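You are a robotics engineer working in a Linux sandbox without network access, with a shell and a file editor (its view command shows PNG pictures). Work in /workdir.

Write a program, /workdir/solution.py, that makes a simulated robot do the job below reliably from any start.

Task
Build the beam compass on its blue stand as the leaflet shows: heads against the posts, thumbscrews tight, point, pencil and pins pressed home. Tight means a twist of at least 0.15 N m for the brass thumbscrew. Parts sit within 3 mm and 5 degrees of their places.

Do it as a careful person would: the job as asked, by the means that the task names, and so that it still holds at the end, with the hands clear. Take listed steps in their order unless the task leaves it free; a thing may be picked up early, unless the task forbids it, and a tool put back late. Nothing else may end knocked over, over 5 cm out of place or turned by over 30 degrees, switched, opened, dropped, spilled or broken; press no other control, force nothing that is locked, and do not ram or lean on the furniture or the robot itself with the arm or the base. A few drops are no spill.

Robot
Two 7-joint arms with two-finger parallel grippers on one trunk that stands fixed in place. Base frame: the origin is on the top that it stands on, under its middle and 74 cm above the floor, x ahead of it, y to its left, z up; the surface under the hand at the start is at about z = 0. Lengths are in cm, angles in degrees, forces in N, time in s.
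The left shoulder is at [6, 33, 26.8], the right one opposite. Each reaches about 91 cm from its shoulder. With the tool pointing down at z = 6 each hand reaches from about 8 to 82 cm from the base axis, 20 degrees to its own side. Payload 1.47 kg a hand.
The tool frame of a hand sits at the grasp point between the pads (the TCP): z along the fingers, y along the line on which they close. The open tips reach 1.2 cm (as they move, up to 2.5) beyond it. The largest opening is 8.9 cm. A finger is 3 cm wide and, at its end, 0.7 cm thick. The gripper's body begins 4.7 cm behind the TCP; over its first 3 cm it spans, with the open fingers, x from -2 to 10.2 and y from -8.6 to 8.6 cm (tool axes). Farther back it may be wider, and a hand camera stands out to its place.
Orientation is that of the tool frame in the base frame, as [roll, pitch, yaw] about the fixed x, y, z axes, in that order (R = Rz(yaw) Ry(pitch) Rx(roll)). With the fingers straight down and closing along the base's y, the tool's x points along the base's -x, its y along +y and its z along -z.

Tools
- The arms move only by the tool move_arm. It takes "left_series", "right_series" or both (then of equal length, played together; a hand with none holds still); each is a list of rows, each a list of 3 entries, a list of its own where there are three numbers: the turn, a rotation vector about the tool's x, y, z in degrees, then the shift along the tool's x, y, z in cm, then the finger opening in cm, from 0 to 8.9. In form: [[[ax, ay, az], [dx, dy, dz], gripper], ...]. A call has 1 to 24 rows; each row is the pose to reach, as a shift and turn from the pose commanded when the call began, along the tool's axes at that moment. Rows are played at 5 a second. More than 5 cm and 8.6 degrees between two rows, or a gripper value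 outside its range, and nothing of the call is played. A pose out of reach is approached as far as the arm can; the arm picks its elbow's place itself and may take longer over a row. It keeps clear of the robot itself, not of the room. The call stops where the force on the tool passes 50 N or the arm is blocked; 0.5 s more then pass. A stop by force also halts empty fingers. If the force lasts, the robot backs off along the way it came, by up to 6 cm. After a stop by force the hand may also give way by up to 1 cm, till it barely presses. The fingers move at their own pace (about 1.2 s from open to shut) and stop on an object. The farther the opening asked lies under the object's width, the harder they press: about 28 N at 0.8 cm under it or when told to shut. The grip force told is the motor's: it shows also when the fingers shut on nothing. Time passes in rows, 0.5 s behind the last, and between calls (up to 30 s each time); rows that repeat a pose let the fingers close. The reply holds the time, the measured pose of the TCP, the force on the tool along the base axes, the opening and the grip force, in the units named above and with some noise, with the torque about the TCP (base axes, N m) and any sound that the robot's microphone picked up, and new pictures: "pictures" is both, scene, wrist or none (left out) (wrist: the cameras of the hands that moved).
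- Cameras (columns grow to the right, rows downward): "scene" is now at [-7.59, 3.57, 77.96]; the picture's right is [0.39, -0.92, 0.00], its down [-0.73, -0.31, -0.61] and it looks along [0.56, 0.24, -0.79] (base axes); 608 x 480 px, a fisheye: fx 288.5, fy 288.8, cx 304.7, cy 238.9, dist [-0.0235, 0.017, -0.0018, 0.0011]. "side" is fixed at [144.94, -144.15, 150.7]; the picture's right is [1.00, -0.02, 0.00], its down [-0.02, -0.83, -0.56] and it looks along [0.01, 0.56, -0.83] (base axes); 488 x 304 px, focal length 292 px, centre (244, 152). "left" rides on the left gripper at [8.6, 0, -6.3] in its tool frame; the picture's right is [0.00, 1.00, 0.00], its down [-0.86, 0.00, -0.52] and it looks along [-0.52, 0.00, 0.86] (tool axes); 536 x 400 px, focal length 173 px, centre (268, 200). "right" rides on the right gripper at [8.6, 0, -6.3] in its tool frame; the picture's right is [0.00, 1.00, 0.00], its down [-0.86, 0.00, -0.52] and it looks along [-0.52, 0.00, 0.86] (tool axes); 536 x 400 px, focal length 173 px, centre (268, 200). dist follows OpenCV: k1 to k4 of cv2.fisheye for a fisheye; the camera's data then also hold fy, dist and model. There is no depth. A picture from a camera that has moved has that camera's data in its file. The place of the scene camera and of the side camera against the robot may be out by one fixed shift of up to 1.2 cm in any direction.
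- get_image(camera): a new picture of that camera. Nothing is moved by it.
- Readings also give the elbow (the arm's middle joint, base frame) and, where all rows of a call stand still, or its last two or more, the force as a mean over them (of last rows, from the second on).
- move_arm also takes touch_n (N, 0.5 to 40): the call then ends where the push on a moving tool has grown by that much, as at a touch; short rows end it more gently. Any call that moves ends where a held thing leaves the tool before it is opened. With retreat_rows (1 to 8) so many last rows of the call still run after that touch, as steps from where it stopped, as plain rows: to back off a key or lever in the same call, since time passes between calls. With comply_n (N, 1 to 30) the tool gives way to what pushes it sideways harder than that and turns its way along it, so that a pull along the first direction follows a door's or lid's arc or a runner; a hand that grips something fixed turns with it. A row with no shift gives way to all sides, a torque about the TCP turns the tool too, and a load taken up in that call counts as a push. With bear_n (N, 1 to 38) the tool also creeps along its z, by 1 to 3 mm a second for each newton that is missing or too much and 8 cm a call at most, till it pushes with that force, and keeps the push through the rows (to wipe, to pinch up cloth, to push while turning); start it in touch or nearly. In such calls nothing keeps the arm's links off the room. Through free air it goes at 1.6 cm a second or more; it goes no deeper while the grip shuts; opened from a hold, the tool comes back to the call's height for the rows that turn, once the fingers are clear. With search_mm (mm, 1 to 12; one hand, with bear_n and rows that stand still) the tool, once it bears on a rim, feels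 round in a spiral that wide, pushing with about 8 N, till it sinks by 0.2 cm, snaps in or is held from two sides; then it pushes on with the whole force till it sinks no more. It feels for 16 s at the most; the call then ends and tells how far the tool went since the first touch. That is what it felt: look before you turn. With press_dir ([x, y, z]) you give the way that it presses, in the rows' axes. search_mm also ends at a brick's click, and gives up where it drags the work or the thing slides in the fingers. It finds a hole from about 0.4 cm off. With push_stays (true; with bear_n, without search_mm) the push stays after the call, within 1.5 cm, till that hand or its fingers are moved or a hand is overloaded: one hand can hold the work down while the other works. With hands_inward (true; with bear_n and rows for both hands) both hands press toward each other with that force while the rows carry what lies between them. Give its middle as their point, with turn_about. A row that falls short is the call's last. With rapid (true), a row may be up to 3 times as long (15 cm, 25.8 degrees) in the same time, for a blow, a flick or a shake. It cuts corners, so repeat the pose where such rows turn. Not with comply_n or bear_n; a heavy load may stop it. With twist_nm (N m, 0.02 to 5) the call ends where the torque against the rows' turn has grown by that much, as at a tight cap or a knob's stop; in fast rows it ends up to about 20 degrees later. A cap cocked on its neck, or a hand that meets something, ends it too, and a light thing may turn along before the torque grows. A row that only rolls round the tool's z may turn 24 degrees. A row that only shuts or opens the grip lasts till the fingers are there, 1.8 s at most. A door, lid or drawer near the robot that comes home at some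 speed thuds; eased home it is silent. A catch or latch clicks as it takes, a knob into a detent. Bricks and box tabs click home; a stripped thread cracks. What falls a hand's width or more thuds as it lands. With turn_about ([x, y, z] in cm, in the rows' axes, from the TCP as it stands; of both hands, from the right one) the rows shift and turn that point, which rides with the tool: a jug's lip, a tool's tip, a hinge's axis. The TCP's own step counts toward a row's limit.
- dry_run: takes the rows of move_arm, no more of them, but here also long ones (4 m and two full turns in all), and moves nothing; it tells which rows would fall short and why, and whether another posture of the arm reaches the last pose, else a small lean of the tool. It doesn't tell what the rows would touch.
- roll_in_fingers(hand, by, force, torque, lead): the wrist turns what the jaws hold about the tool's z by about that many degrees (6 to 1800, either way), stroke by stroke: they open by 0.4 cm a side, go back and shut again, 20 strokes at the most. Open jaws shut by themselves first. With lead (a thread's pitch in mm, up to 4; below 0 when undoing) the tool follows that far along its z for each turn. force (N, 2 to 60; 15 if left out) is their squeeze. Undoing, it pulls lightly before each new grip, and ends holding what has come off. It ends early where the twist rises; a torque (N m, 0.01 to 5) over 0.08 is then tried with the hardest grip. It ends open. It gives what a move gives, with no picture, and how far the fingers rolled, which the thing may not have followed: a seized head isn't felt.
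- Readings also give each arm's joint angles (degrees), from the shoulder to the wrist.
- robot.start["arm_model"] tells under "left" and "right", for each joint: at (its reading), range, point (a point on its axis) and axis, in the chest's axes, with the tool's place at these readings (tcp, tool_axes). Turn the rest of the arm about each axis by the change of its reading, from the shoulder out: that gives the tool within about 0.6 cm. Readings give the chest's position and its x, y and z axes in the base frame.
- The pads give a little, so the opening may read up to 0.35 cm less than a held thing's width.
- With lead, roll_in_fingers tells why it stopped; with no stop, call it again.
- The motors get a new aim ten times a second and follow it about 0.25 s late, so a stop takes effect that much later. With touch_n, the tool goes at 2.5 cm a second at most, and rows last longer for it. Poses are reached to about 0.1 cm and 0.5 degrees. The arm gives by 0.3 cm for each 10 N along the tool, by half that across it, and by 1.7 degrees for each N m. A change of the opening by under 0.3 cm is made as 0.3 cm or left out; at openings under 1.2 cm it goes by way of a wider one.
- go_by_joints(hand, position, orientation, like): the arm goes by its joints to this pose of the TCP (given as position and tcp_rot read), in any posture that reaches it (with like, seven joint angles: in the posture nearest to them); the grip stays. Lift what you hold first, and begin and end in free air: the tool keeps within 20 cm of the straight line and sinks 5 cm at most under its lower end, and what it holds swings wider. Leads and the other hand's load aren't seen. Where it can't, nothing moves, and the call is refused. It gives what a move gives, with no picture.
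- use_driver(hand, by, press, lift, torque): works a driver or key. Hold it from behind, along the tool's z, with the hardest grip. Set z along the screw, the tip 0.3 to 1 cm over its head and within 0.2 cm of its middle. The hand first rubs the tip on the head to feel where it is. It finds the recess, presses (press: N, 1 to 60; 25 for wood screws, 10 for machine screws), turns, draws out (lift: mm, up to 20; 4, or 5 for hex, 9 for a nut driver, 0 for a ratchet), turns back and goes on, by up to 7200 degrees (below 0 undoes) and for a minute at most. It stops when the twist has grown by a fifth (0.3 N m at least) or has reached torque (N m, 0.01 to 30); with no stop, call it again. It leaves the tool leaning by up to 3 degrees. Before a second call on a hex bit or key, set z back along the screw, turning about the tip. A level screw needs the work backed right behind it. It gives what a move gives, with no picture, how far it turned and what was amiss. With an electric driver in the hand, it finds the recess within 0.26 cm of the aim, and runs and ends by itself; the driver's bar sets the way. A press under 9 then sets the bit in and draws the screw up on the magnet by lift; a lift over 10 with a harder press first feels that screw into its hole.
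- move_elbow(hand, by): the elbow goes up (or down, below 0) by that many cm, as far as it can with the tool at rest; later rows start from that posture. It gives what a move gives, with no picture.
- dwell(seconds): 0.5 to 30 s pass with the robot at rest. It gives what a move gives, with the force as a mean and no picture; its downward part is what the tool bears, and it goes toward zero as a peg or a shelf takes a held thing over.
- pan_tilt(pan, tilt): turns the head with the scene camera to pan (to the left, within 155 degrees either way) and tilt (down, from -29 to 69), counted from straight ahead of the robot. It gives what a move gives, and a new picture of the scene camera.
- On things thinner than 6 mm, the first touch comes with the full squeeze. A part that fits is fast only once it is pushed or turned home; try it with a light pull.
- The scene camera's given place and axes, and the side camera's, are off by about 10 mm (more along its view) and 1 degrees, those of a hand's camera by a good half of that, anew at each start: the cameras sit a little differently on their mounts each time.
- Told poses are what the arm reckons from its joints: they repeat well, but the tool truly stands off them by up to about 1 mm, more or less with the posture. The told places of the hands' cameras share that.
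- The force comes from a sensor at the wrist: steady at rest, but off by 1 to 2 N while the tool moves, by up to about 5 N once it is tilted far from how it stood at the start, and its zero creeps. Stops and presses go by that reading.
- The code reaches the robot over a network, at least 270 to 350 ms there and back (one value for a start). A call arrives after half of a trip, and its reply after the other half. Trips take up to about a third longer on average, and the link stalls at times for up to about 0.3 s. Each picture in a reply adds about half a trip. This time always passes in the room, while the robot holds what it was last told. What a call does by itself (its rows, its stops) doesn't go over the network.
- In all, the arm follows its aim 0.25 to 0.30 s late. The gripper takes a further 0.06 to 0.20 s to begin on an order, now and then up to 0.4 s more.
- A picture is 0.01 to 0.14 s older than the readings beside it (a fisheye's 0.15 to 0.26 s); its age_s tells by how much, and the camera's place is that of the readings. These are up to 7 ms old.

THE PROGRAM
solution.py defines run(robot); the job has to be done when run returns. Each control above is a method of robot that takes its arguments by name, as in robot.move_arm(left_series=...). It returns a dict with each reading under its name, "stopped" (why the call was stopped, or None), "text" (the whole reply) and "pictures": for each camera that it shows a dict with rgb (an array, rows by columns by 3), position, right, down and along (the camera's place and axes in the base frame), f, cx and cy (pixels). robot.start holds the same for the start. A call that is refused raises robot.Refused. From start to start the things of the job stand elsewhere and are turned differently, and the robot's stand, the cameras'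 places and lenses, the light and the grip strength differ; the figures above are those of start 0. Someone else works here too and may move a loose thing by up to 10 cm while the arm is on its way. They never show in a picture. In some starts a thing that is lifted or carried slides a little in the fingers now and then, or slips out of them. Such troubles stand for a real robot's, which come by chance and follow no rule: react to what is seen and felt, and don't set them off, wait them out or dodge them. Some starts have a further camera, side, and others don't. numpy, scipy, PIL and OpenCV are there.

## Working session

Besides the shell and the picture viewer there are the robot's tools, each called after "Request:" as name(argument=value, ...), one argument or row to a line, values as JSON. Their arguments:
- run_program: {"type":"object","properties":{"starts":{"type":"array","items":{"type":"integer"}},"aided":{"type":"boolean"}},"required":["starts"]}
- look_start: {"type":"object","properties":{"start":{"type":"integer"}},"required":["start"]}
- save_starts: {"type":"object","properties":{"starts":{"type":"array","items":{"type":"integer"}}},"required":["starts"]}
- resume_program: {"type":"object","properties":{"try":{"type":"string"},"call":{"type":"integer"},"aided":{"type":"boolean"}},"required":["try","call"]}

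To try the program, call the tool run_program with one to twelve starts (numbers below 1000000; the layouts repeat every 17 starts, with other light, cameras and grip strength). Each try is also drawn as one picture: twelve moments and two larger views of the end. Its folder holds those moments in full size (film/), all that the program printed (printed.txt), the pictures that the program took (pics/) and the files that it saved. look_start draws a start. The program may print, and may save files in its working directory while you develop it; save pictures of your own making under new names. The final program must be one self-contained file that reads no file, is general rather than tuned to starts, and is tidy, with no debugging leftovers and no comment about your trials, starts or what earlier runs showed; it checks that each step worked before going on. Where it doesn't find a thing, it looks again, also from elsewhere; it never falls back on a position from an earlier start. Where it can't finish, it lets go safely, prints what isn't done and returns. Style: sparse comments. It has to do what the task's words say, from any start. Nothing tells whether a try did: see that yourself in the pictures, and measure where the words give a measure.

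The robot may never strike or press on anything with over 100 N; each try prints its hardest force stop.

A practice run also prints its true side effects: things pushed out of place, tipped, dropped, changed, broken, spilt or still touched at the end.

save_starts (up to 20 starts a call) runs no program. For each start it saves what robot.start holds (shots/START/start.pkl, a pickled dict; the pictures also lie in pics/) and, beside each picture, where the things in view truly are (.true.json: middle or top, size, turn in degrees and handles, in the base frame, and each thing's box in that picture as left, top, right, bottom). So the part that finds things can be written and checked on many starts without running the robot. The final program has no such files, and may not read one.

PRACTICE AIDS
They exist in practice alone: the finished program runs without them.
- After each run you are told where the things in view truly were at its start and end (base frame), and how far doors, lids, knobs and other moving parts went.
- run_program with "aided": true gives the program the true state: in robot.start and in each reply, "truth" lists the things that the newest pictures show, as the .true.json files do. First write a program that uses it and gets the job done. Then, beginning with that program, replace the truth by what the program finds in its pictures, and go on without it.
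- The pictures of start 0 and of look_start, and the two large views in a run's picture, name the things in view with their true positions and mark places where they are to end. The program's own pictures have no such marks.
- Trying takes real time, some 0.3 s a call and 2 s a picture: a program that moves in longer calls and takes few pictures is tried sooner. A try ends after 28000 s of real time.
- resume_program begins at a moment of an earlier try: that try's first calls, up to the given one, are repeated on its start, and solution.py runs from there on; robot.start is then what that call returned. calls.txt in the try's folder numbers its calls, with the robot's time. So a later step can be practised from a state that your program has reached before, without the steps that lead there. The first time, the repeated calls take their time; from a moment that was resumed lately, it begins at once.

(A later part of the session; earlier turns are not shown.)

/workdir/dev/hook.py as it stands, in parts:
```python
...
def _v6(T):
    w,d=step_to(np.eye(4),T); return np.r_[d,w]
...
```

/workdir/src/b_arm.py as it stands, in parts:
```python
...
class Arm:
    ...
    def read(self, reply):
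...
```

```bash
cd /workdir && cat src/f_job.py dev/hook.py dev/build.py dev/lab.py
```

```text
# ---------------------------------------------------------------- the job

BEAM_SEAT, POST = 6.7, 10.45
TAPS = sorted((.15 * (i + j / 2) * X + .13 * j * Y for i in range(-2, 3) for j in range(-2, 3) if abs(i + j) < 3), key=norm)


class Job:
    def __init__(self, robot):
        self.robot, self.world = robot, World()
        left, right = (Hand(robot, side, self.world) for side in ('left', 'right'))
        left.other, right.other = right, left
        self.hands = {'left': left, 'right': right}
        self.beam = self.world.parts[0]

    def survey(self, hand):
        """Wide pictures of this hand's side; finds the stand in them, and at first the board and the leaflet."""
        world, sign = self.world, hand.sign
        shots = []
        for y, distance, yaw in ((20, 33, 0), (32, 30, 90), (5, 33, 0), (15, 28, 45), (-10, 33, 0)):
            shots += hand.look([view((42, y * sign, 1), distance, yaw * sign, 15)])
            stands = [fit(STAND, shift(*point[:2]) @ turn(Z * (yaw + spin)) @ shift(-.5), shots, (2, 2, .5, .3, .3, 3), (12, 10, 8, 6, 4, 3, 2))
                      for shot in shots for _, point, yaw in shot.streaks(STAND, 'blue', 30, 9, 2.63, 1) for spin in (90, -90)]
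            if len(shots) > 1 and stands and match(STAND, stand := likeliest(STAND, stands, shots)[0], shots) > .3:
                world.move_stand(stand)
                return shots
        raise Trouble('the stand is not to be seen')

    def scan(self, hand, shots):
        for part in self.world.parts:
            if part.side == hand.side and not part.mounted:
                score, pose = (self.world.sightings(part, shots) or [(0, None)])[0]
                if score > part.least:
                    part.pose = pose

    def get_bearings(self, hand, _):
        """Learns from the stand how the camera sits on the hand, and finds the things on this side."""
        world, sign = self.world, hand.sign
        hand.park()
        wide = self.survey(hand)
        if world.board is None:
            world.board = shift(*world.stand[:2, 3]) @ turn(Z * azimuth(world.stand[:3, 0]))
            guesses = [world.board @ shift(-12.6, y, .9) @ turn(Y * -30) for y in range(-12, 13, 3)]
            world.leaflet = likeliest(LEAFLET, [fit(LEAFLET, guess, wide, (1, 3, .1, .1, 1, 2), (12, 8, 5, 3, 2)) for guess in guesses], wide)[0]
        views = ((4, 24, 0, 10), (6, 22, 90, -5), (3, 22, -90, 0), (9, 20, -120, 55), (5, 22, -45, -15))
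        shots = wide + list(hand.look(view(place(world.stand, (.5, y * sign, 3)), distance, yaw * sign, tilt)
                                      for y, distance, yaw, tilt in views))
        stand = shift(*world.stand[:2, 3]) @ turn(Z * azimuth(world.stand[:3, 0]))
        for reaches in ((12, 10, 8, 6, 4), (3, 2, 1.5, 1, 1, 1)):
            stand = fit(STAND, stand, shots, (2, 2, .1, .05, .05, 2), reaches, camera=(1,) * 6)
        if len(shots) < 5 or match(STAND, stand, shots) < .33:
            hand.camera = CAMERA
            raise Trouble('the pictures of the stand do not agree')
        world.stand = stand
        world.board = fit(BOARD, stand, wide, (.5, .5, .01, .01, .01, .3))
        self.scan(hand, wide)

    def locate(self, shots, *parts):
        """Measures the stand and parts on it afresh."""
        stand = fit(STAND, self.world.stand, shots, (.5, .5, .3, .3, .3, 1.5), (6, 4, 3, 2, 1.5, 1, 1))
        if match(STAND, stand, shots) < .2:
            raise Trouble('the stand is not where it was')
        self.world.move_stand(stand)
        for part in parts:
            doubt = (.1, .3, .15, .7, .3, .3) if part is self.beam else (.15, .3, .15, 1, 1, 1)
            part.pose = fit(part.shape, part.pose, shots, doubt, axes=stand)

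    def on_stand(self, pose):
        return inverse(self.world.stand) @ pose

    @contextlib.contextmanager
    def holding(self, hand):
        """The hand presses the beam into its post."""
        at = self.world.stand @ shift(0, 6.7 * hand.sign, BEAM_SEAT + 1.8 + tip(0)) @ down(90 * hand.sign)
        hand.reach(shift(z=6) @ at, at)
        hand.grip(0)
        try:
            hand.go(shift(z=1.5) @ at)
            if not hand.move(shift(z=-.6) @ at, cm=.15, hold=0, touch_n=3):
                raise Trouble('the beam is not felt under the holding hand')
            hand.bear(15, 10, push_stays=True, comply_n=1)
            yield
        finally:
            hand.move(shift(z=7) @ hand.aim, 2.)
            hand.park()

    def seat_beam(self, hand, beam):
        seats = [shift(z=BEAM_SEAT) @ turn(Z * spin) for spin in (0, 180)]
        seat = self.on_stand(hand.fetch(beam, [self.world.stand @ seat for seat in seats], [5 * Z]))

        def at(offset):
            return self.world.stand @ shift(*offset) @ seat @ beam.grip

        hand.reach(at(5 * Z), at(0 * Z))
        shots = hand.glance(at(5 * Z))
        self.locate(shots)
        hand.check_grip(shots[-1])
        offset, misses = np.zeros(3), [0, 0]
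        while True:
            hand.settle(at(offset + 2 * Z))
            hand.move(at(offset - .6 * Z), cm=.15, hold=0, touch_n=5, comply_n=1.5)
            hand.bear(6, 8, comply_n=1)
            high = self.on_stand(hand.carried)[2, 3] - BEAM_SEAT
            if high < .2:
                break
            axis = int(high < .8)
            misses[axis] += 1
            if misses[axis] > 4:
                raise Trouble('it does not go down into the posts')
            offset[axis] = (-1) ** misses[axis] * .2 * math.ceil(misses[axis] / 2)
        hand.release()
        beam.pose, beam.mounted = self.world.stand @ seats[0], True
        shots = hand.glance(hand.aim @ shift(z=-2))
        self.locate(shots, beam)
        if norm(self.on_stand(beam.pose)[:3, 3] - BEAM_SEAT * Z) > .3 or match(BEAM, beam.pose, shots) < .25:
            beam.mounted = False
            raise Trouble('it does not sit in the posts')

    def gap(self, head):
        return self.on_stand(head.pose)[1, 3] * head.sign - POST

    def slide_head(self, hand, head):
        outward = self.world.stand[:3, 1] * head.sign

        def seat():
            return self.beam.pose @ shift(0, POST * head.sign - self.on_stand(self.beam.pose)[1, 3], -.8)

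        def at(out):
            return shift(*out * outward) @ seat() @ head.grip

        if not head.mounted:
            hand.fetch(head, [seat()], [8.2 * outward + 5 * Z, 8.2 * outward])
            hand.reach(shift(z=5) @ at(8.2), at(8.2), at(0))
            with self.holding(hand.other):
                shots = hand.glance(shift(z=4) @ at(8.2))
                hand.check_grip(shots[-1])
                hand.go(at(8.2))
                shots.append(hand.shot())
                self.locate(shots, self.beam)
                hand.check_grip(shots[-1])
                hand.settle(at(8.2))
                rest, give = hand.force, np.zeros(3)
                for out in (6.7, 6, 5, 3.5, 2, .6, -.5, -.5, -.5):
                    stopped = hand.move(shift(*give) @ at(out), cm=.2, hold=2, touch_n=7)
                    left = (hand.pose - at(0))[:3, 3] @ outward
                    if left < .25 and (stopped or out < 0):
                        break
                    push = hand.force - rest
                    give += (push - outward * (push @ outward)) * GIVE
                if left > 3:
                    hand.move(shift(*give) @ at(8.5), cm=.4)
                    raise Trouble('it does not slide on to the beam')
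                hand.release()
                head.mounted = True
        self.close_gap(hand, head)

    def close_gap(self, hand, head):
        """Looks whether the head touches its post, and pushes it there with the fingertips if not."""
        above = self.world.stand @ shift(0, (POST + 3.1) * head.sign, 8.7 + tip(0)) @ down(90 * head.sign)
        for _ in range(3):
            hand.reach(shift(z=7) @ above, above)
            shots = hand.glance(shift(z=7) @ above)
            self.locate(shots, head)
            if match(head.shape, head.pose, shots) < .3:
                head.mounted = False
                raise Trouble(f'{head.name} is not on the beam')
            if self.gap(head) < .13:
                return
            above = self.world.stand @ shift(0, (POST + 3.1) * head.sign, 8.7 + tip(0)) @ down(90 * head.sign)
            start = above @ shift(self.gap(head) + .7)
            hand.grip(0)
            hand.go(shift(z=7) @ start)
            with self.holding(hand.other):
                if not hand.move(start, cm=.4, touch_n=4):
                    hand.move(above @ shift(-.5), cm=.1, hold=0, touch_n=3)
                    hand.go(hand.aim @ shift(.7))
                hand.go(shift(z=7) @ hand.aim)
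        raise Trouble(f'{head.name} does not reach its post')

    def insert(self, hand, rod):
        goals = [rod.hole @ shift(z=-rod.entry) @ turn(Z * spin) for spin in range(0, 360, 30)]
        spin = inverse(rod.hole) @ hand.fetch(rod, goals, [(rod.entry + 5) * Z]) @ shift(z=rod.entry)

        def at(offset):
            return rod.hole @ shift(*offset) @ spin @ rod.grip

        def depth():
            return -(inverse(rod.hole) @ hand.carried)[2, 3]

        hand.reach(at(5 * Z), at(-rod.entry * Z), at(-rod.entry * Z) @ shift(z=-5))
        with self.holding(hand.other):
            shots = hand.glance(at(4.5 * Z) @ shift(z=-3 * (1 + hand.pose[2, 2])))
            hand.check_grip(shots[-1])
            hand.go(at(4.5 * Z))
            hand.go(at(1.2 * Z))
            shots.append(hand.shot())
            self.locate(shots, rod.base)
            hand.check_grip(shots[-1])
            hand.snapped = False
            for offset in TAPS:
                hand.settle(at(offset + .4 * Z))
                if hand.move(at(offset - .8 * Z), cm=.1, hold=0, touch_n=2.5):
                    hand.bear(rod.push, 8)
                if depth() > .27:
                    break
                hand.go(shift(z=.5) @ hand.aim)
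            else:
                raise Trouble('it does not find its hole')
            if rod.entry > 1:
                hand.move(at(offset - rod.entry * Z), cm=.3, touch_n=6)
            hand.release()
            rod.mounted = True

    def inspect(self, hand, rod, yaw):
        """Looks how deep the rod stands in its hole; tells that and the hand's pose with the fingertips on its top."""
        length = rod.shape.corners[:, 2].max()

        def top():
            return shift(*place(rod.pose, length * Z) + tip(0) * Z) @ down(azimuth(self.world.stand[:3, 0]) + yaw)

        hand.reach(shift(z=5) @ top(), top(), *(top() @ turn(Z * spin) for spin in (90, -90) if rod.shape is SCREW))
        shots = hand.glance(shift(z=5) @ top())
        self.locate(shots, rod.base)
        depths = -(inverse(rod.hole) @ rod.pose)[2, 3], rod.entry, rod.home
        rod.pose = likeliest(rod.shape, [fit(rod.shape, rod.hole @ shift(z=-depth), shots, (.1, .1, .3, 2, 2, .1))
                                         for depth in depths], shots)[0]
        if match(rod.shape, rod.pose, shots) < .5 * rod.least:
            rod.mounted = False
            raise Trouble('it does not stand in its hole')
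        return -(inverse(rod.hole) @ rod.pose)[2, 3], top()

    def tighten(self, hand, screw):
        if not screw.mounted:
            self.insert(hand, screw)
        _, top = self.inspect(hand, screw, 0)
        if self.gap(screw.base) > .15:
            self.close_gap(hand, screw.base)
            screw.pose = screw.hole @ shift(z=-screw.entry)
            _, top = self.inspect(hand, screw, 0)
        hand.grip(4)
        hand.go(shift(z=1) @ top)
        hand.settle(shift(z=-1.45) @ top)
        for _ in range(3):
            reply = hand.read(self.robot.roll_in_fingers(hand=hand.side, by=1800, force=15, torque=.25, lead=1.))
            hand.opening = hand.width
            if reply['stopped']:
                break
        hand.grip(4)
        hand.go(shift(z=5) @ hand.aim, 2.)
        depth, _ = self.inspect(hand, screw, 0)
        if 'torque' not in str(reply['stopped']) or depth < screw.home - .22:
            raise Trouble('it has not come tight')

    def press(self, hand, rod):
        if not rod.mounted:
            self.insert(hand, rod)
        _, top = self.inspect(hand, rod, 90 * hand.sign)
        hand.grip(0)
        hand.go(shift(z=3) @ top)
        with self.holding(hand.other):
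            hand.settle(shift(z=.8) @ top)
            if not hand.move(shift(z=-rod.home - .5) @ top, cm=.12, hold=0, touch_n=3):
                raise Trouble('it is not felt under the fingers')
            for newtons in (10, 18, 26, 32, 38):
                if not hand.snapped or newtons == 10:
                    hand.bear(newtons, 12, comply_n=1)
            for _ in range(4):
                if not hand.snapped and hand.force[2] < 45:
                    hand.play([shift(z=-.1) @ hand.aim] * 3)
            hand.go(shift(z=4) @ hand.aim, 1.)
        depth, _ = self.inspect(hand, rod, 90 * hand.sign)
        if not hand.snapped and depth < rod.home - .15:
            raise Trouble('it is not home')

    def attempt(self, step, hand, part):
        for again in range(7):
            try:
                if again:
                    hand.other.recover()
                    hand.recover()
                hand.other.park()
                if again and part:
                    self.scan(hand, self.survey(hand))
                step(hand, part)
                return True
            except (Trouble, self.robot.Refused) as trouble:
                print(f'{part.name if part else "getting bearings"}: {trouble}')
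        return False

    def withdraw(self):
        for hand in self.hands.values():
            for move in (hand.recover, hand.park):
                with contextlib.suppress(Trouble, self.robot.Refused):
                    move()


def run(robot):
    job = Job(robot)
    parts = job.world.parts
    steps = [job.seat_beam] + [job.slide_head] * 2 + [job.tighten] * 2 + [job.press] * 4
    done = 0
    if all(job.attempt(job.get_bearings, hand, None) for hand in job.hands.values()):
        while done < len(parts) and job.attempt(steps[done], job.hands[parts[done].side], parts[done]):
            done += 1
    job.withdraw()
    print('Not mounted: ' + ', '.join(part.name for part in parts[done:]) if parts[done:] else 'The compass is built.')


# ======== dev instrumentation
import pickle as _pickle, time as _time, sys as _sys, traceback as _tb
np.set_printoptions(suppress=True, precision=2, linewidth=220)
_LOG=[]; _T0=_time.time(); _W={}
def _v6(T):
    w,d=step_to(np.eye(4),T); return np.r_[d,w]
def _state(w):
    return dict(stand=w.stand,board=w.board,leaflet=w.leaflet,parts=[(p.pose,p.grip,p.mounted) for p in w.parts])
def _who():
    return '>'.join(f.name for f in _tb.extract_stack()[:-2] if f.name not in ('run','attempt','<module>','inner','<genexpr>') and not f.name.startswith('_') and 'solution' in f.filename)
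_shot=Hand.shot
def _shot2(self):
    r={}
    class R:
        def get_image(_,camera): r.update(real.get_image(camera=camera)); return r
    real=self.robot; self.robot=R()
    try: s=_shot(self)
    finally: self.robot=real
    s.n=len(_LOG); s.truth=r.get('truth'); r['time']=self.reply['time']
    pic=dict(r['pictures'][self.side]); pic['rgb']=cv2.imencode('.png',pic['rgb'])[1].tobytes()
    e=dict(tag=_who(),side=self.side,pose=self.pose.copy(),width=self.width,pic=pic,truth=r.get('truth'),camera=self.camera.copy(),world=_state(self.world),time=r['time'],joints=self.joints)
    _LOG.append(1)
    with open('shots.pkl','ab') as f: _pickle.dump(e,f)
    print('   shot',s.n,self.side[0],'t=%.0f'%r['time'],e['tag']); _W['last']=s
    return s
Hand.shot=_shot2
_NAMES={id(BEAM):'beam',id(RED_HEAD):'red',id(DARK_HEAD):'dark',id(SCREW):'thumbscrew',id(PIN):'stop pin',id(POINT):'steel',id(PENCIL):'pencil',id(STAND):'compass stand'}
def _err(shape,pose,shots):
    c=place(pose,shape.centre if shape is not STAND else (.5,0,4.6)); ts=[t for s in shots for t in (s.truth or []) if _NAMES.get(id(shape),'?') in t['name']]
    if not ts: return ''
    t=min(ts[::-1],key=lambda t:norm(c-t['centre'])); return 'err %s tilt %s'%(c-t['centre'],t['tilt'])
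def _say(tag,shape,pose,shots):
    print('     ',tag,_NAMES.get(id(shape)),_v6(pose),'m=%.2f'%match(shape,pose,shots),[s.n for s in shots],_err(shape,pose,shots))
_fit=fit
def fit(shape,pose,shots,doubt,*a,**k):
    r=_fit(shape,pose,shots,doubt,*a,**k); who=_sys._getframe(1).f_code.co_name
    if who in ('confirm','check_grip','locate','get_bearings','inspect') and shape not in (LEAFLET,):
        _say(who+' d=%s'%(place(r,shape.centre)-place(pose,shape.centre)),shape,r,shots)
        if k.get('camera'): print('      camera',_v6(inverse(CAMERA)@shots[0].arm.camera))
    return r
_sight=World.sightings
def _sight2(self,part,shots,*a,**k):
    f=_sight(self,part,shots,*a,**k)
    if f: _say('sight '+' '.join('%.2f'%v for v,_ in f[:4]),part.shape,f[0][1],shots)
    else: print('      sight nothing',part.name)
    return f
World.sightings=_sight2
_plan=Hand.plan
def _plan2(self,part,*a):
    t=_time.time(); r=_plan(self,part,*a)
    print('   plan',part.name,'%.1fs'%(_time.time()-t),None if r is None else ('pick',_v6(r[0]@r[2])[:3],np.array(euler(r[0]@r[2])),'put z',(r[3]@r[2])[:3,2],'x',(r[3]@r[2])[:3,0],'grip',r[2][:3,3])); return r
Hand.plan=_plan2
_play=Arm.play
def _play2(self,poses,**o):
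    st=_play(self,poses,**o)
    if o or st:
        print('     ',self.side[0],_sys._getframe(2).f_code.co_name,{k:v for k,v in o.items() if k!='press_dir'},'off',self.pose[:3,3]-poses[-1][:3,3],'at',self.pose[:3,3],'F',self.force,'w',self.width,(st or '')[:0 if st and 'as much as' in st else 110],'TOUCH' if st and 'as much as' in st else '',self.reply.get('heard') or '')
    return st
Arm.play=_play2
_read=Arm.read
def _read2(self,reply):
    r=_read(self,reply)
    if 'fingers rolled' in reply: print('      roll',reply['fingers rolled'],reply['strokes'],reply['stopped'],self.pose[:3,3],np.array(euler(self.pose)))
    if reply.get('heard'): print('      HEARD',reply['heard'])
    return r
Arm.read=_read2
_attempt=Job.attempt
def _attempt2(self,step,hand,part):
    print('== step',step.__name__,part.name if part else hand.side,'t=%.0f'%hand.reply['time'],'cpu %.0f real %.0f'%(_time.process_time(),_time.time()-_T0))
    return _attempt(self,step,hand,part)
Job.attempt=_attempt2
import sys,glob
s=''.join(open(f).read() for f in sorted(glob.glob('/workdir/src/*.py')))
for extra in sys.argv[1:]: s+=open(f'/workdir/dev/{extra}.py').read()
open('/workdir/solution.py','w').write(s.rstrip()+'\n'); compile(s,'solution.py','exec'); print(len(s.splitlines()),'lines')
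import pickle,sys,glob,time,types
for f in sorted(glob.glob('/workdir/src/*.py')): exec(compile(open(f).read(),f,'exec'))
np.set_printoptions(suppress=True, precision=2, linewidth=200)
class FArm:
    def __init__(s,side): s.side=side; s.camera=CAMERA; s.board=np.array([.15,-.27,5.]); s.sign=1 if side=='left' else -1
def load(run,start=None):
    d=glob.glob(f'/workdir/runs/{run:03d}_'+('*' if start is None else f'start{start}'))[0]; return pickle.load(open(d+'/log.pkl','rb'))
def mkshot(arms,e,screens=()):
    a=arms[e['side']]; a.pose=e['pose']; a.width=e['width']; return Shot(a,e['pic'],screens)
def draw(shot,items,scale=3,crop=None,size=None,gain=1.,text=''):
    im=(255*(shot.rgb[...,::-1]/255.)**(1/gain)).astype('u1')
    if size:
        c=shot.pixels(place(items[0][1],items[0][0].centre)) if crop is None else np.array(crop); x0=int(np.clip(c[0]-size[0]/2,0,536-size[0])); y0=int(np.clip(c[1]-size[1]/2,0,400-size[1])); im=im[y0:y0+size[1],x0:x0+size[0]]
    else: x0=y0=0
    im=cv2.resize(im,None,fx=scale,fy=scale,interpolation=cv2.INTER_CUBIC)
    for shape,pose in items:
        P,rate,off,clear,ln=shot.edges(shape,pose,1)
        for uv,o,c in zip(shot.pixels(P),off,clear):
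            q=((uv-(x0,y0)+.5)*scale-.5).round().astype(int); g=c*np.exp(-.5*(o/.8)**2)
            if 0<=q[0]<im.shape[1] and 0<=q[1]<im.shape[0]: im[q[1]:q[1]+(1 if scale<3 else 2),q[0]:q[0]+(1 if scale<3 else 2)]=(0,255,0) if g>.35 else (0,255,255) if g>.12 else (255,0,255)
    if text: cv2.putText(im,text,(3,14),0,.45,(255,255,255),1)
    return im
def tile(ims,cols,out='/workdir/d/o.png'):
    h=max(i.shape[0] for i in ims); w=max(i.shape[1] for i in ims); rows=(len(ims)+cols-1)//cols
    o=np.zeros((h*rows,w*cols,3),np.uint8)
    for k,i in enumerate(ims): o[k//cols*h:k//cols*h+i.shape[0],k%cols*w:k%cols*w+i.shape[1]]=i
    cv2.imwrite(out,o)
def v6(T):
    w,d=step_to(np.eye(4),T); return np.r_[d,w]
```

```bash
cd /workdir && python3 - <<'E'
s=open('dev/hook.py').read()
s=s.replace("_LOG=[]; _T0=_time.time(); _W={}\n","""_LOG=[]; _T0=_time.time(); _W={}
import builtins as _b
def _p(*a):
    with open('trace.txt','a') as f: _b.print(*a,file=f)
def print(*a):
    _b.print(*a); _p('!!',*a)
""")
head,tail=s.split("def _v6(T):")
tail=tail.replace("print(","_p(")
open('dev/hook.py','w').write(head+"def _v6(T):"+tail)
E
python3 dev/build.py hook
```

```text
1389 lines
```

Request:
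run_program(
  starts=[0,2,5],
  aided=true,
)

```text
start 0: the program ran to its end; ended at 1147 s after 542 calls; force stops 0; side effects: none; picture: runs/031_start0/film.png
truly, at the start (base frame, cm): compass beam middle [53.7, 2.5, 1.8], turned 69.0 degrees; dark sliding head middle [32.8, -14.5, 2.7], turned 43.0 degrees; red sliding head middle [30.1, 21.2, 2.7], turned 16.0 degrees; brass thumbscrew middle [33.1, -23.3, 1.7], turned -160.0 degrees; steel centre point middle [48.5, -17.9, 4.9], turned 90.0 degrees; black stop pin middle [48.1, -29.3, 1.5], turned 120.0 degrees; brass thumbscrew middle [38.5, 36.0, 3.0], turned 90.0 degrees; blue pencil stub middle [48.6, 28.0, 4.9], turned 90.0 degrees; black stop pin middle [43.8, 33.2, 1.5], turned 105.0 degrees
truly, at the end (base frame, cm): compass beam middle [39.2, 4.9, 7.6], turned -90.0 degrees; dark sliding head middle [40.4, -5.6, 7.7], turned 90.0 degrees; red sliding head middle [30.3, 20.9, 2.7], turned 18.0 degrees; brass thumbscrew middle [33.2, -23.4, 1.7], turned -160.0 degrees; steel centre point middle [48.6, -18.0, 4.9], turned 90.0 degrees; black stop pin middle [48.1, -29.3, 1.5], turned 120.0 degrees; brass thumbscrew middle [38.5, 36.0, 3.0], turned 90.0 degrees; blue pencil stub middle [48.6, 28.0, 4.9], turned 90.0 degrees; black stop pin middle [43.8, 33.2, 1.5], turned 105.0 degrees; compass stand middle [39.6, 4.9, 4.6], turned 90.0 degrees; compass board middle [44.5, 5.0, 2.2], turned 90.0 degrees
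the beam: no grip suits it
the beam: no grip suits it
the beam: no grip suits it
the red head: it does not slide on to the beam
the red head: it does not slide on to the beam
the red head: it does not slide on to the beam
the red head: it does not slide on to the beam
the red head: it does not slide on to the beam
the red head: it does not slide on to the beam
the red head: it does not slide on to the beam
Not mounted: the red head, the right thumbscrew, the left thumbscrew, the point, the pencil, the right pin, the left pin

start 2: the program ran to its end; ended at 2124 s after 935 calls; force stops 1, the hardest at 50 N; side effects: none; picture: runs/031_start2/film.png
truly, at the start (base frame, cm): compass beam middle [54.0, 5.0, 2.7], turned 90.0 degrees; dark sliding head middle [31.6, -18.9, 2.7], turned 110.0 degrees; red sliding head middle [31.0, 30.6, 2.7], turned 92.0 degrees; brass thumbscrew middle [33.7, -33.5, 1.7], turned 166.0 degrees; steel centre point middle [48.5, -18.0, 4.9], turned 90.0 degrees; black stop pin middle [41.4, -32.3, 1.5], turned -144.0 degrees; brass thumbscrew middle [37.3, 41.5, 1.7], turned 75.0 degrees; blue pencil stub middle [48.6, 28.0, 4.9], turned 90.0 degrees; black stop pin middle [47.6, 42.3, 1.5], turned -176.0 degrees; compass stand middle [39.5, 5.0, 4.6], turned 90.0 degrees; compass leaflet middle [17.0, -1.1, 13.3], turned 91.0 degrees; compass board middle [44.5, 5.0, 2.2], turned 90.0 degrees
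truly, at the end (base frame, cm): compass beam middle [38.8, 5.0, 7.6], turned 90.0 degrees; dark sliding head middle [40.0, -5.7, 7.7], turned 89.0 degrees; red sliding head middle [40.1, 15.8, 7.7], turned 89.0 degrees; brass thumbscrew middle [38.9, -5.7, 10.6], turned 164.0 degrees; steel centre point middle [41.6, -5.7, 7.3], turned -153.0 degrees; black stop pin middle [38.8, -9.8, 8.7], turned -76.0 degrees; brass thumbscrew middle [38.9, 15.8, 10.6], turned -110.0 degrees; black stop pin middle [38.9, 19.8, 8.7], turned 74.0 degrees; compass stand middle [39.3, 5.1, 4.6], turned 90.0 degrees; compass board middle [44.5, 5.0, 2.2], turned 90.0 degrees
the beam: it does not go down into the posts
the beam: the left hand was stopped: stopped in row 4 (left hand): the held thing left the tool; the commanded pose is now the measured one
the dark head: it does not slide on to the beam
the dark head: it does not slide on to the beam
the dark head: it does not slide on to the beam
the left thumbscrew: it does not find its hole
the point: it has slid in the fingers
The compass is built.

start 5: the program ran to its end; ended at 1136 s after 495 calls; force stops 0; side effects: none; picture: runs/031_start5/film.png
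truly, at the start (base frame, cm): compass beam middle [54.0, 5.0, 2.7], turned 90.0 degrees; dark sliding head middle [32.1, -17.0, 2.7], turned 9.0 degrees; red sliding head middle [36.1, 25.8, 2.7], turned 19.0 degrees; brass thumbscrew middle [37.9, -22.7, 1.7], turned -36.0 degrees; steel centre point middle [48.5, -18.0, 4.9], turned 90.0 degrees; black stop pin middle [42.9, -27.1, 1.5], turned 123.0 degrees; brass thumbscrew middle [38.5, 36.0, 3.0], turned 90.0 degrees; blue pencil stub middle [48.6, 28.0, 4.9], turned 90.0 degrees; black stop pin middle [44.9, 39.9, 1.5], turned -111.0 degrees; compass stand middle [39.5, 5.0, 4.6], turned 90.0 degrees; compass board middle [44.5, 5.0, 2.2], turned 90.0 degrees; compass leaflet middle [16.7, 0.4, 13.3], turned 89.0 degrees
truly, at the end (base frame, cm): compass beam middle [39.0, 5.1, 7.6], turned 90.0 degrees; dark sliding head middle [40.2, -5.5, 7.7], turned 90.0 degrees; red sliding head middle [40.3, 15.6, 7.7], turned 90.0 degrees; brass thumbscrew middle [38.0, -22.6, 1.7], turned -34.0 degrees; steel centre point middle [48.6, -17.9, 4.9], turned 90.0 degrees; black stop pin middle [42.9, -27.0, 1.5], turned 123.0 degrees; brass thumbscrew middle [38.5, 36.0, 3.0], turned 90.0 degrees; blue pencil stub middle [48.6, 28.1, 4.9], turned 90.0 degrees; compass stand middle [39.5, 5.1, 4.6], turned 90.0 degrees; compass board middle [44.5, 5.0, 2.2], turned 90.0 degrees
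the dark head: it does not slide on to the beam
the dark head: it does not slide on to the beam
the dark head: it does not slide on to the beam
the dark head: it does not slide on to the beam
the right thumbscrew: the right arm finds no free way
the right thumbscrew: the fingers met something on the way to it
the right thumbscrew: the fingers met something on the way to it
the right thumbscrew: the fingers met something on the way to it
the right thumbscrew: the fingers met something on the way to it
the right thumbscrew: the fingers met something on the way to it
the right thumbscrew: the fingers met something on the way to it
Not mounted: the right thumbscrew, the left thumbscrew, the point, the pencil, the right pin, the left pin
```

```bash
cd /workdir && ls runs/031_start0 | head -20 && wc -l runs/031_start*/trace.txt && sed -n 1,170p runs/031_start0/trace.txt | cut -c1-230
```

```text
calls.txt
film
film.png
pics
printed.txt
shots.pkl
solution.py
trace.txt
   428 runs/031_start0/trace.txt
   627 runs/031_start2/trace.txt
   388 runs/031_start5/trace.txt
  1443 total
== step get_bearings left t=0 cpu 0 real 0
   shot 0 l t=10 get_bearings>survey>look
   shot 1 l t=14 get_bearings>survey>look
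   shot 2 l t=19 get_bearings>look
   shot 3 l t=24 get_bearings>look
   shot 4 l t=29 get_bearings>look
   shot 5 l t=32 get_bearings>look
   shot 6 l t=37 get_bearings>look
      get_bearings d=[ 0.01  0.66 -0.02] compass stand [38.97  5.04 -0.02 -0.    0.01 -0.09] m=0.50 [0, 1, 2, 3, 4, 5, 6] err [-0.03  0.04 -0.02] tilt 0
      camera [-0.53 -0.02  0.26  0.01 -0.16 -0.29]
      get_bearings d=[-0.01  0.03 -0.03] compass stand [38.96  5.07 -0.06  0.01  0.06 -0.1 ] m=0.50 [0, 1, 2, 3, 4, 5, 6] err [-0.04  0.07 -0.06] tilt 0
      camera [-0.54 -0.05  0.32 -0.01 -0.15 -0.26]
      get_bearings d=[-0.05 -0.05 -0.01] None [38.91  5.02 -0.07  0.01  0.06 -0.11] m=0.60 [0, 1] 
      sight 0.50 0.38 0.24 0.19 beam [ 53.65   2.53   0.8   -0.     0.02 158.57] m=0.50 [0, 1] err [-0.05  0.03 -0.1 ] tilt 0
      sight 0.68 0.48 red [ 29.75  22.45   0.91  -0.74  -0.03 -74.5 ] m=0.68 [0, 1] err [-0.    0.06  0.01] tilt 0
      sight 0.56 0.22 0.00 thumbscrew [38.52 35.97  0.96 -0.1  -0.02  1.04] m=0.56 [0, 1] err [ 0.02 -0.03  0.07] tilt 0
      sight 0.36 0.02 0.01 pencil [48.36 28.01  0.61 -0.6   1.81  0.5 ] m=0.36 [0, 1] err [-0.11  0.05 -0.29] tilt 1
      sight 0.61 0.43 0.36 0.31 stop pin [ 44.78  33.58   1.44  12.51 -89.39  12.48] m=0.61 [0, 1] err [-0.07  0.09 -0.06] tilt 90
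== step get_bearings right t=5 cpu 6 real 40
   shot 7 r t=46 get_bearings>survey>look
   shot 8 r t=51 get_bearings>survey>look
   shot 9 r t=56 get_bearings>look
   shot 10 r t=60 get_bearings>look
   shot 11 r t=66 get_bearings>look
   shot 12 r t=69 get_bearings>look
   shot 13 r t=74 get_bearings>look
      get_bearings d=[ 0.93  0.43 -0.09] compass stand [39.07  5.08 -0.09  0.01  0.    0.04] m=0.51 [7, 8, 9, 10, 11, 12, 13] err [ 0.07  0.08 -0.09] tilt 0
      camera [-0.42 -0.76 -1.02 -0.33  0.18  0.31]
      get_bearings d=[-0.   -0.01 -0.01] compass stand [39.07  5.08 -0.09  0.05  0.01  0.06] m=0.51 [7, 8, 9, 10, 11, 12, 13] err [ 0.07  0.08 -0.09] tilt 0
      camera [-0.42 -0.76 -1.01 -0.31  0.18  0.3 ]
      get_bearings d=[-0.06 -0.04 -0.01] None [39.01  5.04 -0.1   0.05  0.01  0.02] m=0.64 [7, 8] 
      sight 0.69 0.27 0.24 dark [ 31.9  -13.54   0.83  -0.02   0.74 -46.5 ] m=0.69 [7, 8] err [-0.01  0.04 -0.08] tilt 0
      sight 0.58 0.24 0.17 0.13 thumbscrew [ 32.24 -25.16   1.   -73.35 -45.56 -97.18] m=0.58 [7, 8] err [ 0.03 -0.04 -0.12] tilt 74
      sight 0.60 0.44 0.41 0.39 steel [ 48.64 -17.93   0.71   0.22  -0.27  -0.87] m=0.38 [7, 8] err [ 0.12 -0.04 -0.19] tilt 1
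      sight 0.64 0.36 0.25 0.24 stop pin [ 49.09 -28.78   1.28  23.73 -87.67  23.71] m=0.64 [7, 8] err [ 0.05 -0.03 -0.22] tilt 90
== step seat_beam the beam t=44 cpu 13 real 78
   shot 14 l t=86 seat_beam>fetch>find>close_ups>look
   shot 15 l t=89 seat_beam>fetch>find>close_ups>look
      sight 0.66 0.51 0.51 0.00 beam [ 50.97  -1.4   -1.47 175.66 -32.47  -0.52] m=0.66 [14, 15] err [-2.74 -3.92 -4.17] tilt 0
   shot 16 l t=93 seat_beam>fetch>find>close_ups>look
   shot 17 l t=96 seat_beam>fetch>find>close_ups>look
      sight 0.65 0.63 0.29 0.09 beam [ 52.31   1.35  -0.56 176.72 -33.23  -0.23] m=0.65 [16, 17] err [-1.39 -1.15 -3.26] tilt 0
   shot 18 l t=99 seat_beam>fetch>find>close_ups>look
   shot 19 l t=101 seat_beam>fetch>find>close_ups>look
      sight 0.65 0.64 0.30 0.30 beam [  53.79    5.35   -0.79 -175.7    33.51   -0.21] m=0.65 [18, 19] err [ 0.09  2.87 -3.49] tilt 0
   shot 20 l t=106 seat_beam>fetch>find>leads>look
      sight 0.43 0.35 0.09 0.08 beam [ 53.75   3.08   2.81 175.95 -33.89  -0.22] m=0.43 [20] err [0.04 0.56 0.11] tilt 0
   shot 21 l t=110 seat_beam>fetch>find>close_ups>look
   shot 22 l t=113 seat_beam>fetch>find>close_ups>look
      sight 0.63 0.51 0.48 0.09 beam [ 50.79  -1.64  -1.9  175.04 -32.26  -0.72] m=0.63 [21, 22] err [-2.92 -4.17 -4.6 ] tilt 0
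   shot 23 l t=117 seat_beam>fetch>find>close_ups>look
   shot 24 l t=121 seat_beam>fetch>find>close_ups>look
      sight 0.63 0.62 0.29 0.08 beam [ 52.12   0.74  -0.33 176.76 -33.35  -0.2 ] m=0.63 [23, 24] err [-1.58 -1.76 -3.03] tilt 0
   shot 25 l t=124 seat_beam>fetch>find>close_ups>look
   shot 26 l t=126 seat_beam>fetch>find>close_ups>look
      sight 0.50 0.49 0.32 0.22 beam [ 52.21   1.05  -0.44 174.95 -32.36  -0.92] m=0.61 [25, 26] err [-1.51 -1.48 -3.14] tilt 0
   plan the beam 0.0s None
   plan the beam 1.4s None
!! the beam: no grip suits it
   shot 27 l t=134 survey>look
   shot 28 l t=139 survey>look
      sight 0.20 0.18 0.18 0.14 beam [ 56.35   8.93   2.41 176.76 -33.4   -0.03] m=0.32 [27, 28] err [ 2.65  6.43 -0.29] tilt 0
      sight 0.67 red [ 29.74  22.41   0.85  -0.55   0.21 -74.59] m=0.67 [27, 28] err [-0.01  0.02 -0.05] tilt 0
      sight 0.58 0.20 0.20 0.17 thumbscrew [38.55 35.94  0.89 -0.18 -0.15  2.2 ] m=0.58 [27, 28] err [ 0.04 -0.05 -0.01] tilt 0
      sight 0.41 0.11 0.04 pencil [48.49 27.94  0.72 -0.65  0.97 -0.88] m=0.41 [27, 28] err [-0.05 -0.02 -0.18] tilt 1
      sight 0.61 0.31 0.26 0.26 stop pin [ 44.79  33.52   1.42  11.97 -89.51  11.95] m=0.61 [27, 28] err [-0.06  0.03 -0.08] tilt 90
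   shot 29 l t=148 seat_beam>fetch>find>close_ups>look
   shot 30 l t=150 seat_beam>fetch>find>close_ups>look
      sight 0.64 0.63 0.31 0.31 beam [  53.89    5.5    -0.72 -176.48   33.44    0.03] m=0.64 [29, 30] err [ 0.19  3.01 -3.42] tilt 0
   shot 31 l t=154 seat_beam>fetch>find>close_ups>look
   shot 32 l t=156 seat_beam>fetch>find>close_ups>look
      sight 0.64 0.63 0.48 0.30 beam [ 53.55   4.7   -0.68 176.46 -33.01  -0.27] m=0.64 [31, 32] err [-0.16  2.2  -3.38] tilt 0
   plan the beam 0.0s None
   plan the beam 1.3s None
!! the beam: no grip suits it
   shot 33 l t=164 survey>look
   shot 34 l t=168 survey>look
      sight 0.50 0.50 0.24 0.18 beam [ 53.7    2.51   0.85   0.03   0.18 158.59] m=0.50 [33, 34] err [ 0.    0.01 -0.05] tilt 0
      sight 0.70 red [ 29.79  22.42   0.92  -0.78   0.26 -74.25] m=0.70 [33, 34] err [0.05 0.03 0.03] tilt 0
      sight 0.57 0.21 0.17 0.10 thumbscrew [38.55 35.93  0.91 -0.1   0.37  1.26] m=0.57 [33, 34] err [ 0.07 -0.07  0.01] tilt 0
      sight 0.39 0.07 0.05 pencil [48.52 27.97  0.84 -0.23  0.59 -1.51] m=0.39 [33, 34] err [-0.04 -0.02 -0.06] tilt 1
      sight 0.61 0.36 0.34 0.29 stop pin [ 44.84  33.53   1.48  12.11 -89.42  12.11] m=0.61 [33, 34] err [-0.01  0.04 -0.02] tilt 90
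   shot 35 l t=177 seat_beam>fetch>find>close_ups>look
   shot 36 l t=180 seat_beam>fetch>find>close_ups>look
      sight 0.58 0.51 0.51 0.09 beam [ 50.26  -2.79  -1.89 174.24 -31.73  -0.95] m=0.58 [35, 36] err [-3.46 -5.34 -4.59] tilt 0
   shot 37 l t=183 seat_beam>fetch>find>close_ups>look
   shot 38 l t=187 seat_beam>fetch>find>close_ups>look
      sight 0.49 0.43 0.21 0.08 beam [  50.81   -2.76   -0.24 -176.84   33.52    0.13] m=0.49 [37, 38] err [-2.89 -5.26 -2.94] tilt 0
   plan the beam 0.0s None
   plan the beam 1.3s None
!! the beam: no grip suits it
   shot 39 l t=194 survey>look
   shot 40 l t=199 survey>look
      sight 0.50 0.27 0.24 0.20 beam [ 53.6    2.53   0.82  -0.04  -0.18 158.66] m=0.50 [39, 40] err [-0.1   0.02 -0.08] tilt 0
      sight 0.69 red [ 29.72  22.43   0.84  -0.56   0.16 -74.43] m=0.69 [39, 40] err [-0.03  0.04 -0.06] tilt 0
      sight 0.60 0.22 0.18 0.10 thumbscrew [38.51 35.96  0.92 -0.06  0.12  0.4 ] m=0.60 [39, 40] err [ 0.01 -0.04  0.02] tilt 0
      sight 0.38 0.09 0.04 pencil [48.48 27.99  0.6  -0.6   0.83  0.87] m=0.38 [39, 40] err [-0.06  0.03 -0.3 ] tilt 1
      sight 0.59 0.37 0.27 0.27 stop pin [ 44.79  33.56   1.42  12.28 -89.47  12.27] m=0.59 [39, 40] err [-0.06  0.07 -0.08] tilt 90
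   shot 41 l t=208 seat_beam>fetch>find>close_ups>look
   shot 42 l t=210 seat_beam>fetch>find>close_ups>look
      sight 0.60 0.51 0.51 0.33 beam [ 50.37  -2.7   -1.93 174.3  -31.95  -0.92] m=0.60 [41, 42] err [-3.35 -5.24 -4.63] tilt 0
   shot 43 l t=215 seat_beam>fetch>find>close_ups>look
   shot 44 l t=219 seat_beam>fetch>find>close_ups>look
      sight 0.62 0.55 0.47 0.10 beam [ 52.34   1.22  -0.2  176.33 -33.14  -0.31] m=0.62 [43, 44] err [-1.37 -1.29 -2.9 ] tilt 0
   shot 45 l t=222 seat_beam>fetch>find>close_ups>look
   shot 46 l t=224 seat_beam>fetch>find>close_ups>look
      sight 0.43 0.29 0.29 0.00 beam [ 53.52   2.33   0.93  -0.1   -0.65 158.45] m=0.43 [45, 46] err [-0.18 -0.18  0.03] tilt 0
   shot 47 l t=229 seat_beam>fetch>find>leads>look
      sight 0.43 0.34 0.15 0.09 beam [ 53.73   3.07   2.83 175.92 -34.04  -0.22] m=0.43 [47] err [0.03 0.55 0.13] tilt 0
   shot 48 l t=233 seat_beam>fetch>find>close_ups>look
   shot 49 l t=236 seat_beam>fetch>find>close_ups>look
      sight 0.45 0.41 0.35 0.22 beam [ 53.64   2.53   0.89   0.07   0.24 158.49] m=0.45 [48, 49] err [-0.06  0.04 -0.01] tilt 0
   plan the beam 0.3s ('pick', array([53.65,  2.54,  3.73]), array([-179.99,    0.18,   68.49]), 'put z', array([-0., -0., -1.]), 'x', array([-0., -1.,  0.]), 'grip', array([0.  , 0.  , 2.84]))
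   shot 50 l t=244 seat_beam>fetch>pick
      confirm d=[ 0.04 -0.01 -0.03] beam [ 53.69   2.53   0.87  -0.01  -0.13 158.69] m=0.83 [50] err [-0.01  0.03 -0.03] tilt 0
      l pick {'touch_n': 5} off [ 0.07 -0.01 -0.04] at [53.75  2.51  4.67] F [ 0.3 -0.5  0.1] w 2.46   
      l pick {'touch_n': 5} off [-0.04 -0.07  0.02] at [53.64  2.46  3.73] F [ 0.1 -0.3  0.1] w 2.46   
   shot 51 l t=250 seat_beam>fetch>pick
      confirm d=[ 0.02 -0.   -0.02] beam [ 53.7    2.53   0.84   0.02  -0.01 158.6 ] m=0.78 [50, 51] err [ 0.    0.03 -0.06] tilt 0
   shot 52 l t=262 seat_beam>glance
   shot 53 l t=264 seat_beam>glance
      locate d=[ 0.04  0.02 -0.02] compass stand [38.98  5.03 -0.16  0.06 -0.01 -0.1 ] m=0.52 [52, 53] err [-0.02  0.02 -0.16] tilt 0
      check_grip d=[0.01 0.01 0.04] beam [35.93  5.01 11.65  0.    0.29 -0.17] m=0.83 [53] err [-0.06  0.01 -0.05] tilt 0
      l seat_beam {'touch_n': 5, 'comply_n': 1.5} off [0.02 0.03 0.74] at [38.99  5.02  9.52] F [ 0.5 -0.5  0.2] w 1.21  TOUCH 
      l seat_beam {'bear_n': 6, 'comply_n': 1} off [ 0.01 -0.    0.  ] at [39.    5.02  9.52] F [0.2 0.8 6.3] w 1.21   
   shot 54 l t=281 seat_beam>glance
   shot 55 l t=283 seat_beam>glance
      locate d=[-0.01  0.01  0.11] compass stand [38.97  5.04 -0.05  0.02  0.01 -0.14] m=0.54 [54, 55] err [-0.03  0.04 -0.05] tilt 0
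      locate d=[ 0.03 -0.05  0.  ] beam [38.99  4.99  6.65  0.17  0.05 -0.14] m=0.64 [54, 55] err [-0.   -0.02 -0.05] tilt 0
== step slide_head the dark head t=82 cpu 58 real 307
   shot 56 r t=290 slide_head>fetch>find>close_ups>look
   shot 57 r t=294 slide_head>fetch>find>close_ups>look
      sight 0.72 0.72 0.16 0.11 dark [ 31.95 -13.57   0.8   -0.1    0.24 -46.63] m=0.72 [56, 57] err [ 0.02  0.02 -0.1 ] tilt 0
   plan the dark head 0.3s ('pick', array([ 32.2 , -15.06,   3.51]), array([ 179.83,   -0.18, -136.63]), 'put z', array([-0.,  0., -1.]), 'x', array([-0., -1., -0.]), 'grip', array([ 1.25, -0.85,  2.71]))
   shot 58 r t=305 slide_head>fetch>pick
      confirm d=[-0.01 -0.06  0.  ] dark [ 31.96 -13.63   0.8   -0.05  -0.1  -47.04] m=0.76 [58] err [ 0.01 -0.04 -0.1 ] tilt 0
      r pick {'touch_n': 5} off [-0.04  0.   -0.01] at [ 32.14 -15.11   4.5 ] F [ 0.4 -0.1  0.5] w 6.47   
      r pick {'touch_n': 5} off [-0.    0.01  0.01] at [ 32.18 -15.11   3.52] F [0.1 0.2 0.4] w 6.47   
   shot 59 r t=310 slide_head>fetch>pick
      confirm d=[0.   0.01 0.  ] dark [ 31.97 -13.61   0.8    0.37  -0.12 -47.12] m=0.75 [58, 59] err [ 0.01 -0.03 -0.1 ] tilt 0
      l holding {'touch_n': 3} off [ 0.07 -0.01  0.55] at [39.06 11.72 10.88] F [ 0.3 -0.5  0.5] w 0.0  TOUCH 
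      l holding {'bear_n': 15, 'push_stays': True, 'comply_n': 1} off [ 0.01 -0.02 -0.01] at [39.07 11.7  10.87] F [-0.4 -1.6 15. ] w 0.0   
   shot 60 r t=341 slide_head>glance
   shot 61 r t=343 slide_head>glance
      check_grip d=[-0.01  0.01 -0.05] dark [ 35.91 -13.63   9.8    0.42   0.34  -0.39] m=0.78 [61] err [ 0.07 -0.05 -0.11] tilt 0
   shot 62 r t=345 slide_head
      locate d=[ 0.13 -0.05 -0.08] compass stand [39.1   4.99 -0.13  0.01 -0.03 -0.01] m=0.52 [60, 61, 62] err [ 0.1  -0.01 -0.13] tilt 0
      locate d=[-0.02  0.03  0.05] beam [39.1   4.97  6.63  0.2  -0.01  0.09] m=0.65 [60, 61, 62] err [ 0.1  -0.03 -0.07] tilt 0
      check_grip d=[-0.    0.01 -0.  ] dark [ 38.96 -13.63   5.77   0.44   0.34  -0.37] m=0.75 [62] err [ 0.12 -0.06 -0.13] tilt 0
      r slide_head {'touch_n': 7} off [ 0.01 -0.17  0.02] at [ 40.37 -13.2    8.58] F [0.2 0.2 0. ] w 5.26  TOUCH 
      r slide_head {'touch_n': 7} off [-0.01 -0.61  0.01] at [ 40.35 -12.94   8.57] F [0.3 0.1 0.5] w 5.26  TOUCH 
      r slide_head {'touch_n': 7} off [-0.01 -1.59 -0.01] at [ 40.35 -12.92   8.57] F [0.6 0.  0. ] w 5.26  TOUCH 
      r slide_head {'touch_n': 7} off [-0.03 -3.1  -0.03] at [ 40.34 -12.93   8.55] F [ 0.5 -0.3 -0.1] w 5.26  TOUCH 
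      r slide_head {'touch_n': 7} off [-0.03 -4.6  -0.04] at [ 40.34 -12.93   8.54] F [ 0.8 -0.3  0.1] w 5.26  TOUCH 
      r slide_head {'touch_n': 7} off [-0.03 -4.64 -0.03] at [ 40.34 -12.92   8.54] F [ 0.6 -0.4  0.4] w 5.26  TOUCH 
      r slide_head {'touch_n': 7} off [-0.05 -4.72 -0.05] at [ 40.32 -12.91   8.53] F [0.3 0.  0.3] w 5.26  TOUCH 
      r slide_head {'touch_n': 7} off [-0.03 -4.72 -0.05] at [ 40.33 -12.91   8.53] F [ 0.3 -0.2  0.2] w 5.26  TOUCH 
      r slide_head {'touch_n': 7} off [-0.02 -0.02  0.01] at [40.35 -8.21  8.59] F [ 0.7 -0.8 -2. ] w 5.26   
      r slide_head {'touch_n': 7} off [-0.01 -0.47 -0.01] at [40.37 -6.3   8.6 ] F [ 0.2 -1.6 -0.1] w 5.26  TOUCH 
   shot 63 r t=382 slide_head>close_gap>glance
   shot 64 r t=384 slide_head>close_gap>glance
      locate d=[-0.01  0.04  0.08] compass stand [39.09  5.03 -0.05  0.1   0.   -0.04] m=0.53 [63, 64] err [ 0.09  0.03 -0.05] tilt 0
      locate d=[-0.02 -0.02 -0.11] dark [39.05 -5.42  5.8   0.39  0.75  0.04] m=0.76 [63, 64] err [ 0.02  0.07 -0.12] tilt 1
== step slide_head the red head t=379 cpu 62 real 518
   shot 65 l t=391 slide_head>fetch>find>close_ups>look
   shot 66 l t=395 slide_head>fetch>find>close_ups>look
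      sight 0.66 0.66 red [ 29.75  22.39   0.91  -0.18   0.06 -74.29] m=0.66 [65, 66] err [-0.   -0.01  0.01] tilt 0
   plan the red head 0.3s ('pick', array([30.92, 21.42,  3.63]), array([179.94,   0.16,  15.71]), 'put z', array([-0.  ,  0.01, -1.  ]), 'x', array([-0.  ,  1.  ,  0.01]), 'grip', array([1.25, 0.85, 2.71]))
   shot 67 l t=402 slide_head>fetch>pick
      confirm d=[-0.02 -0.01 -0.04] red [ 29.73  22.38   0.87  -0.12   0.24 -74.11] m=0.75 [67] err [-0.02 -0.03 -0.03] tilt 0
```

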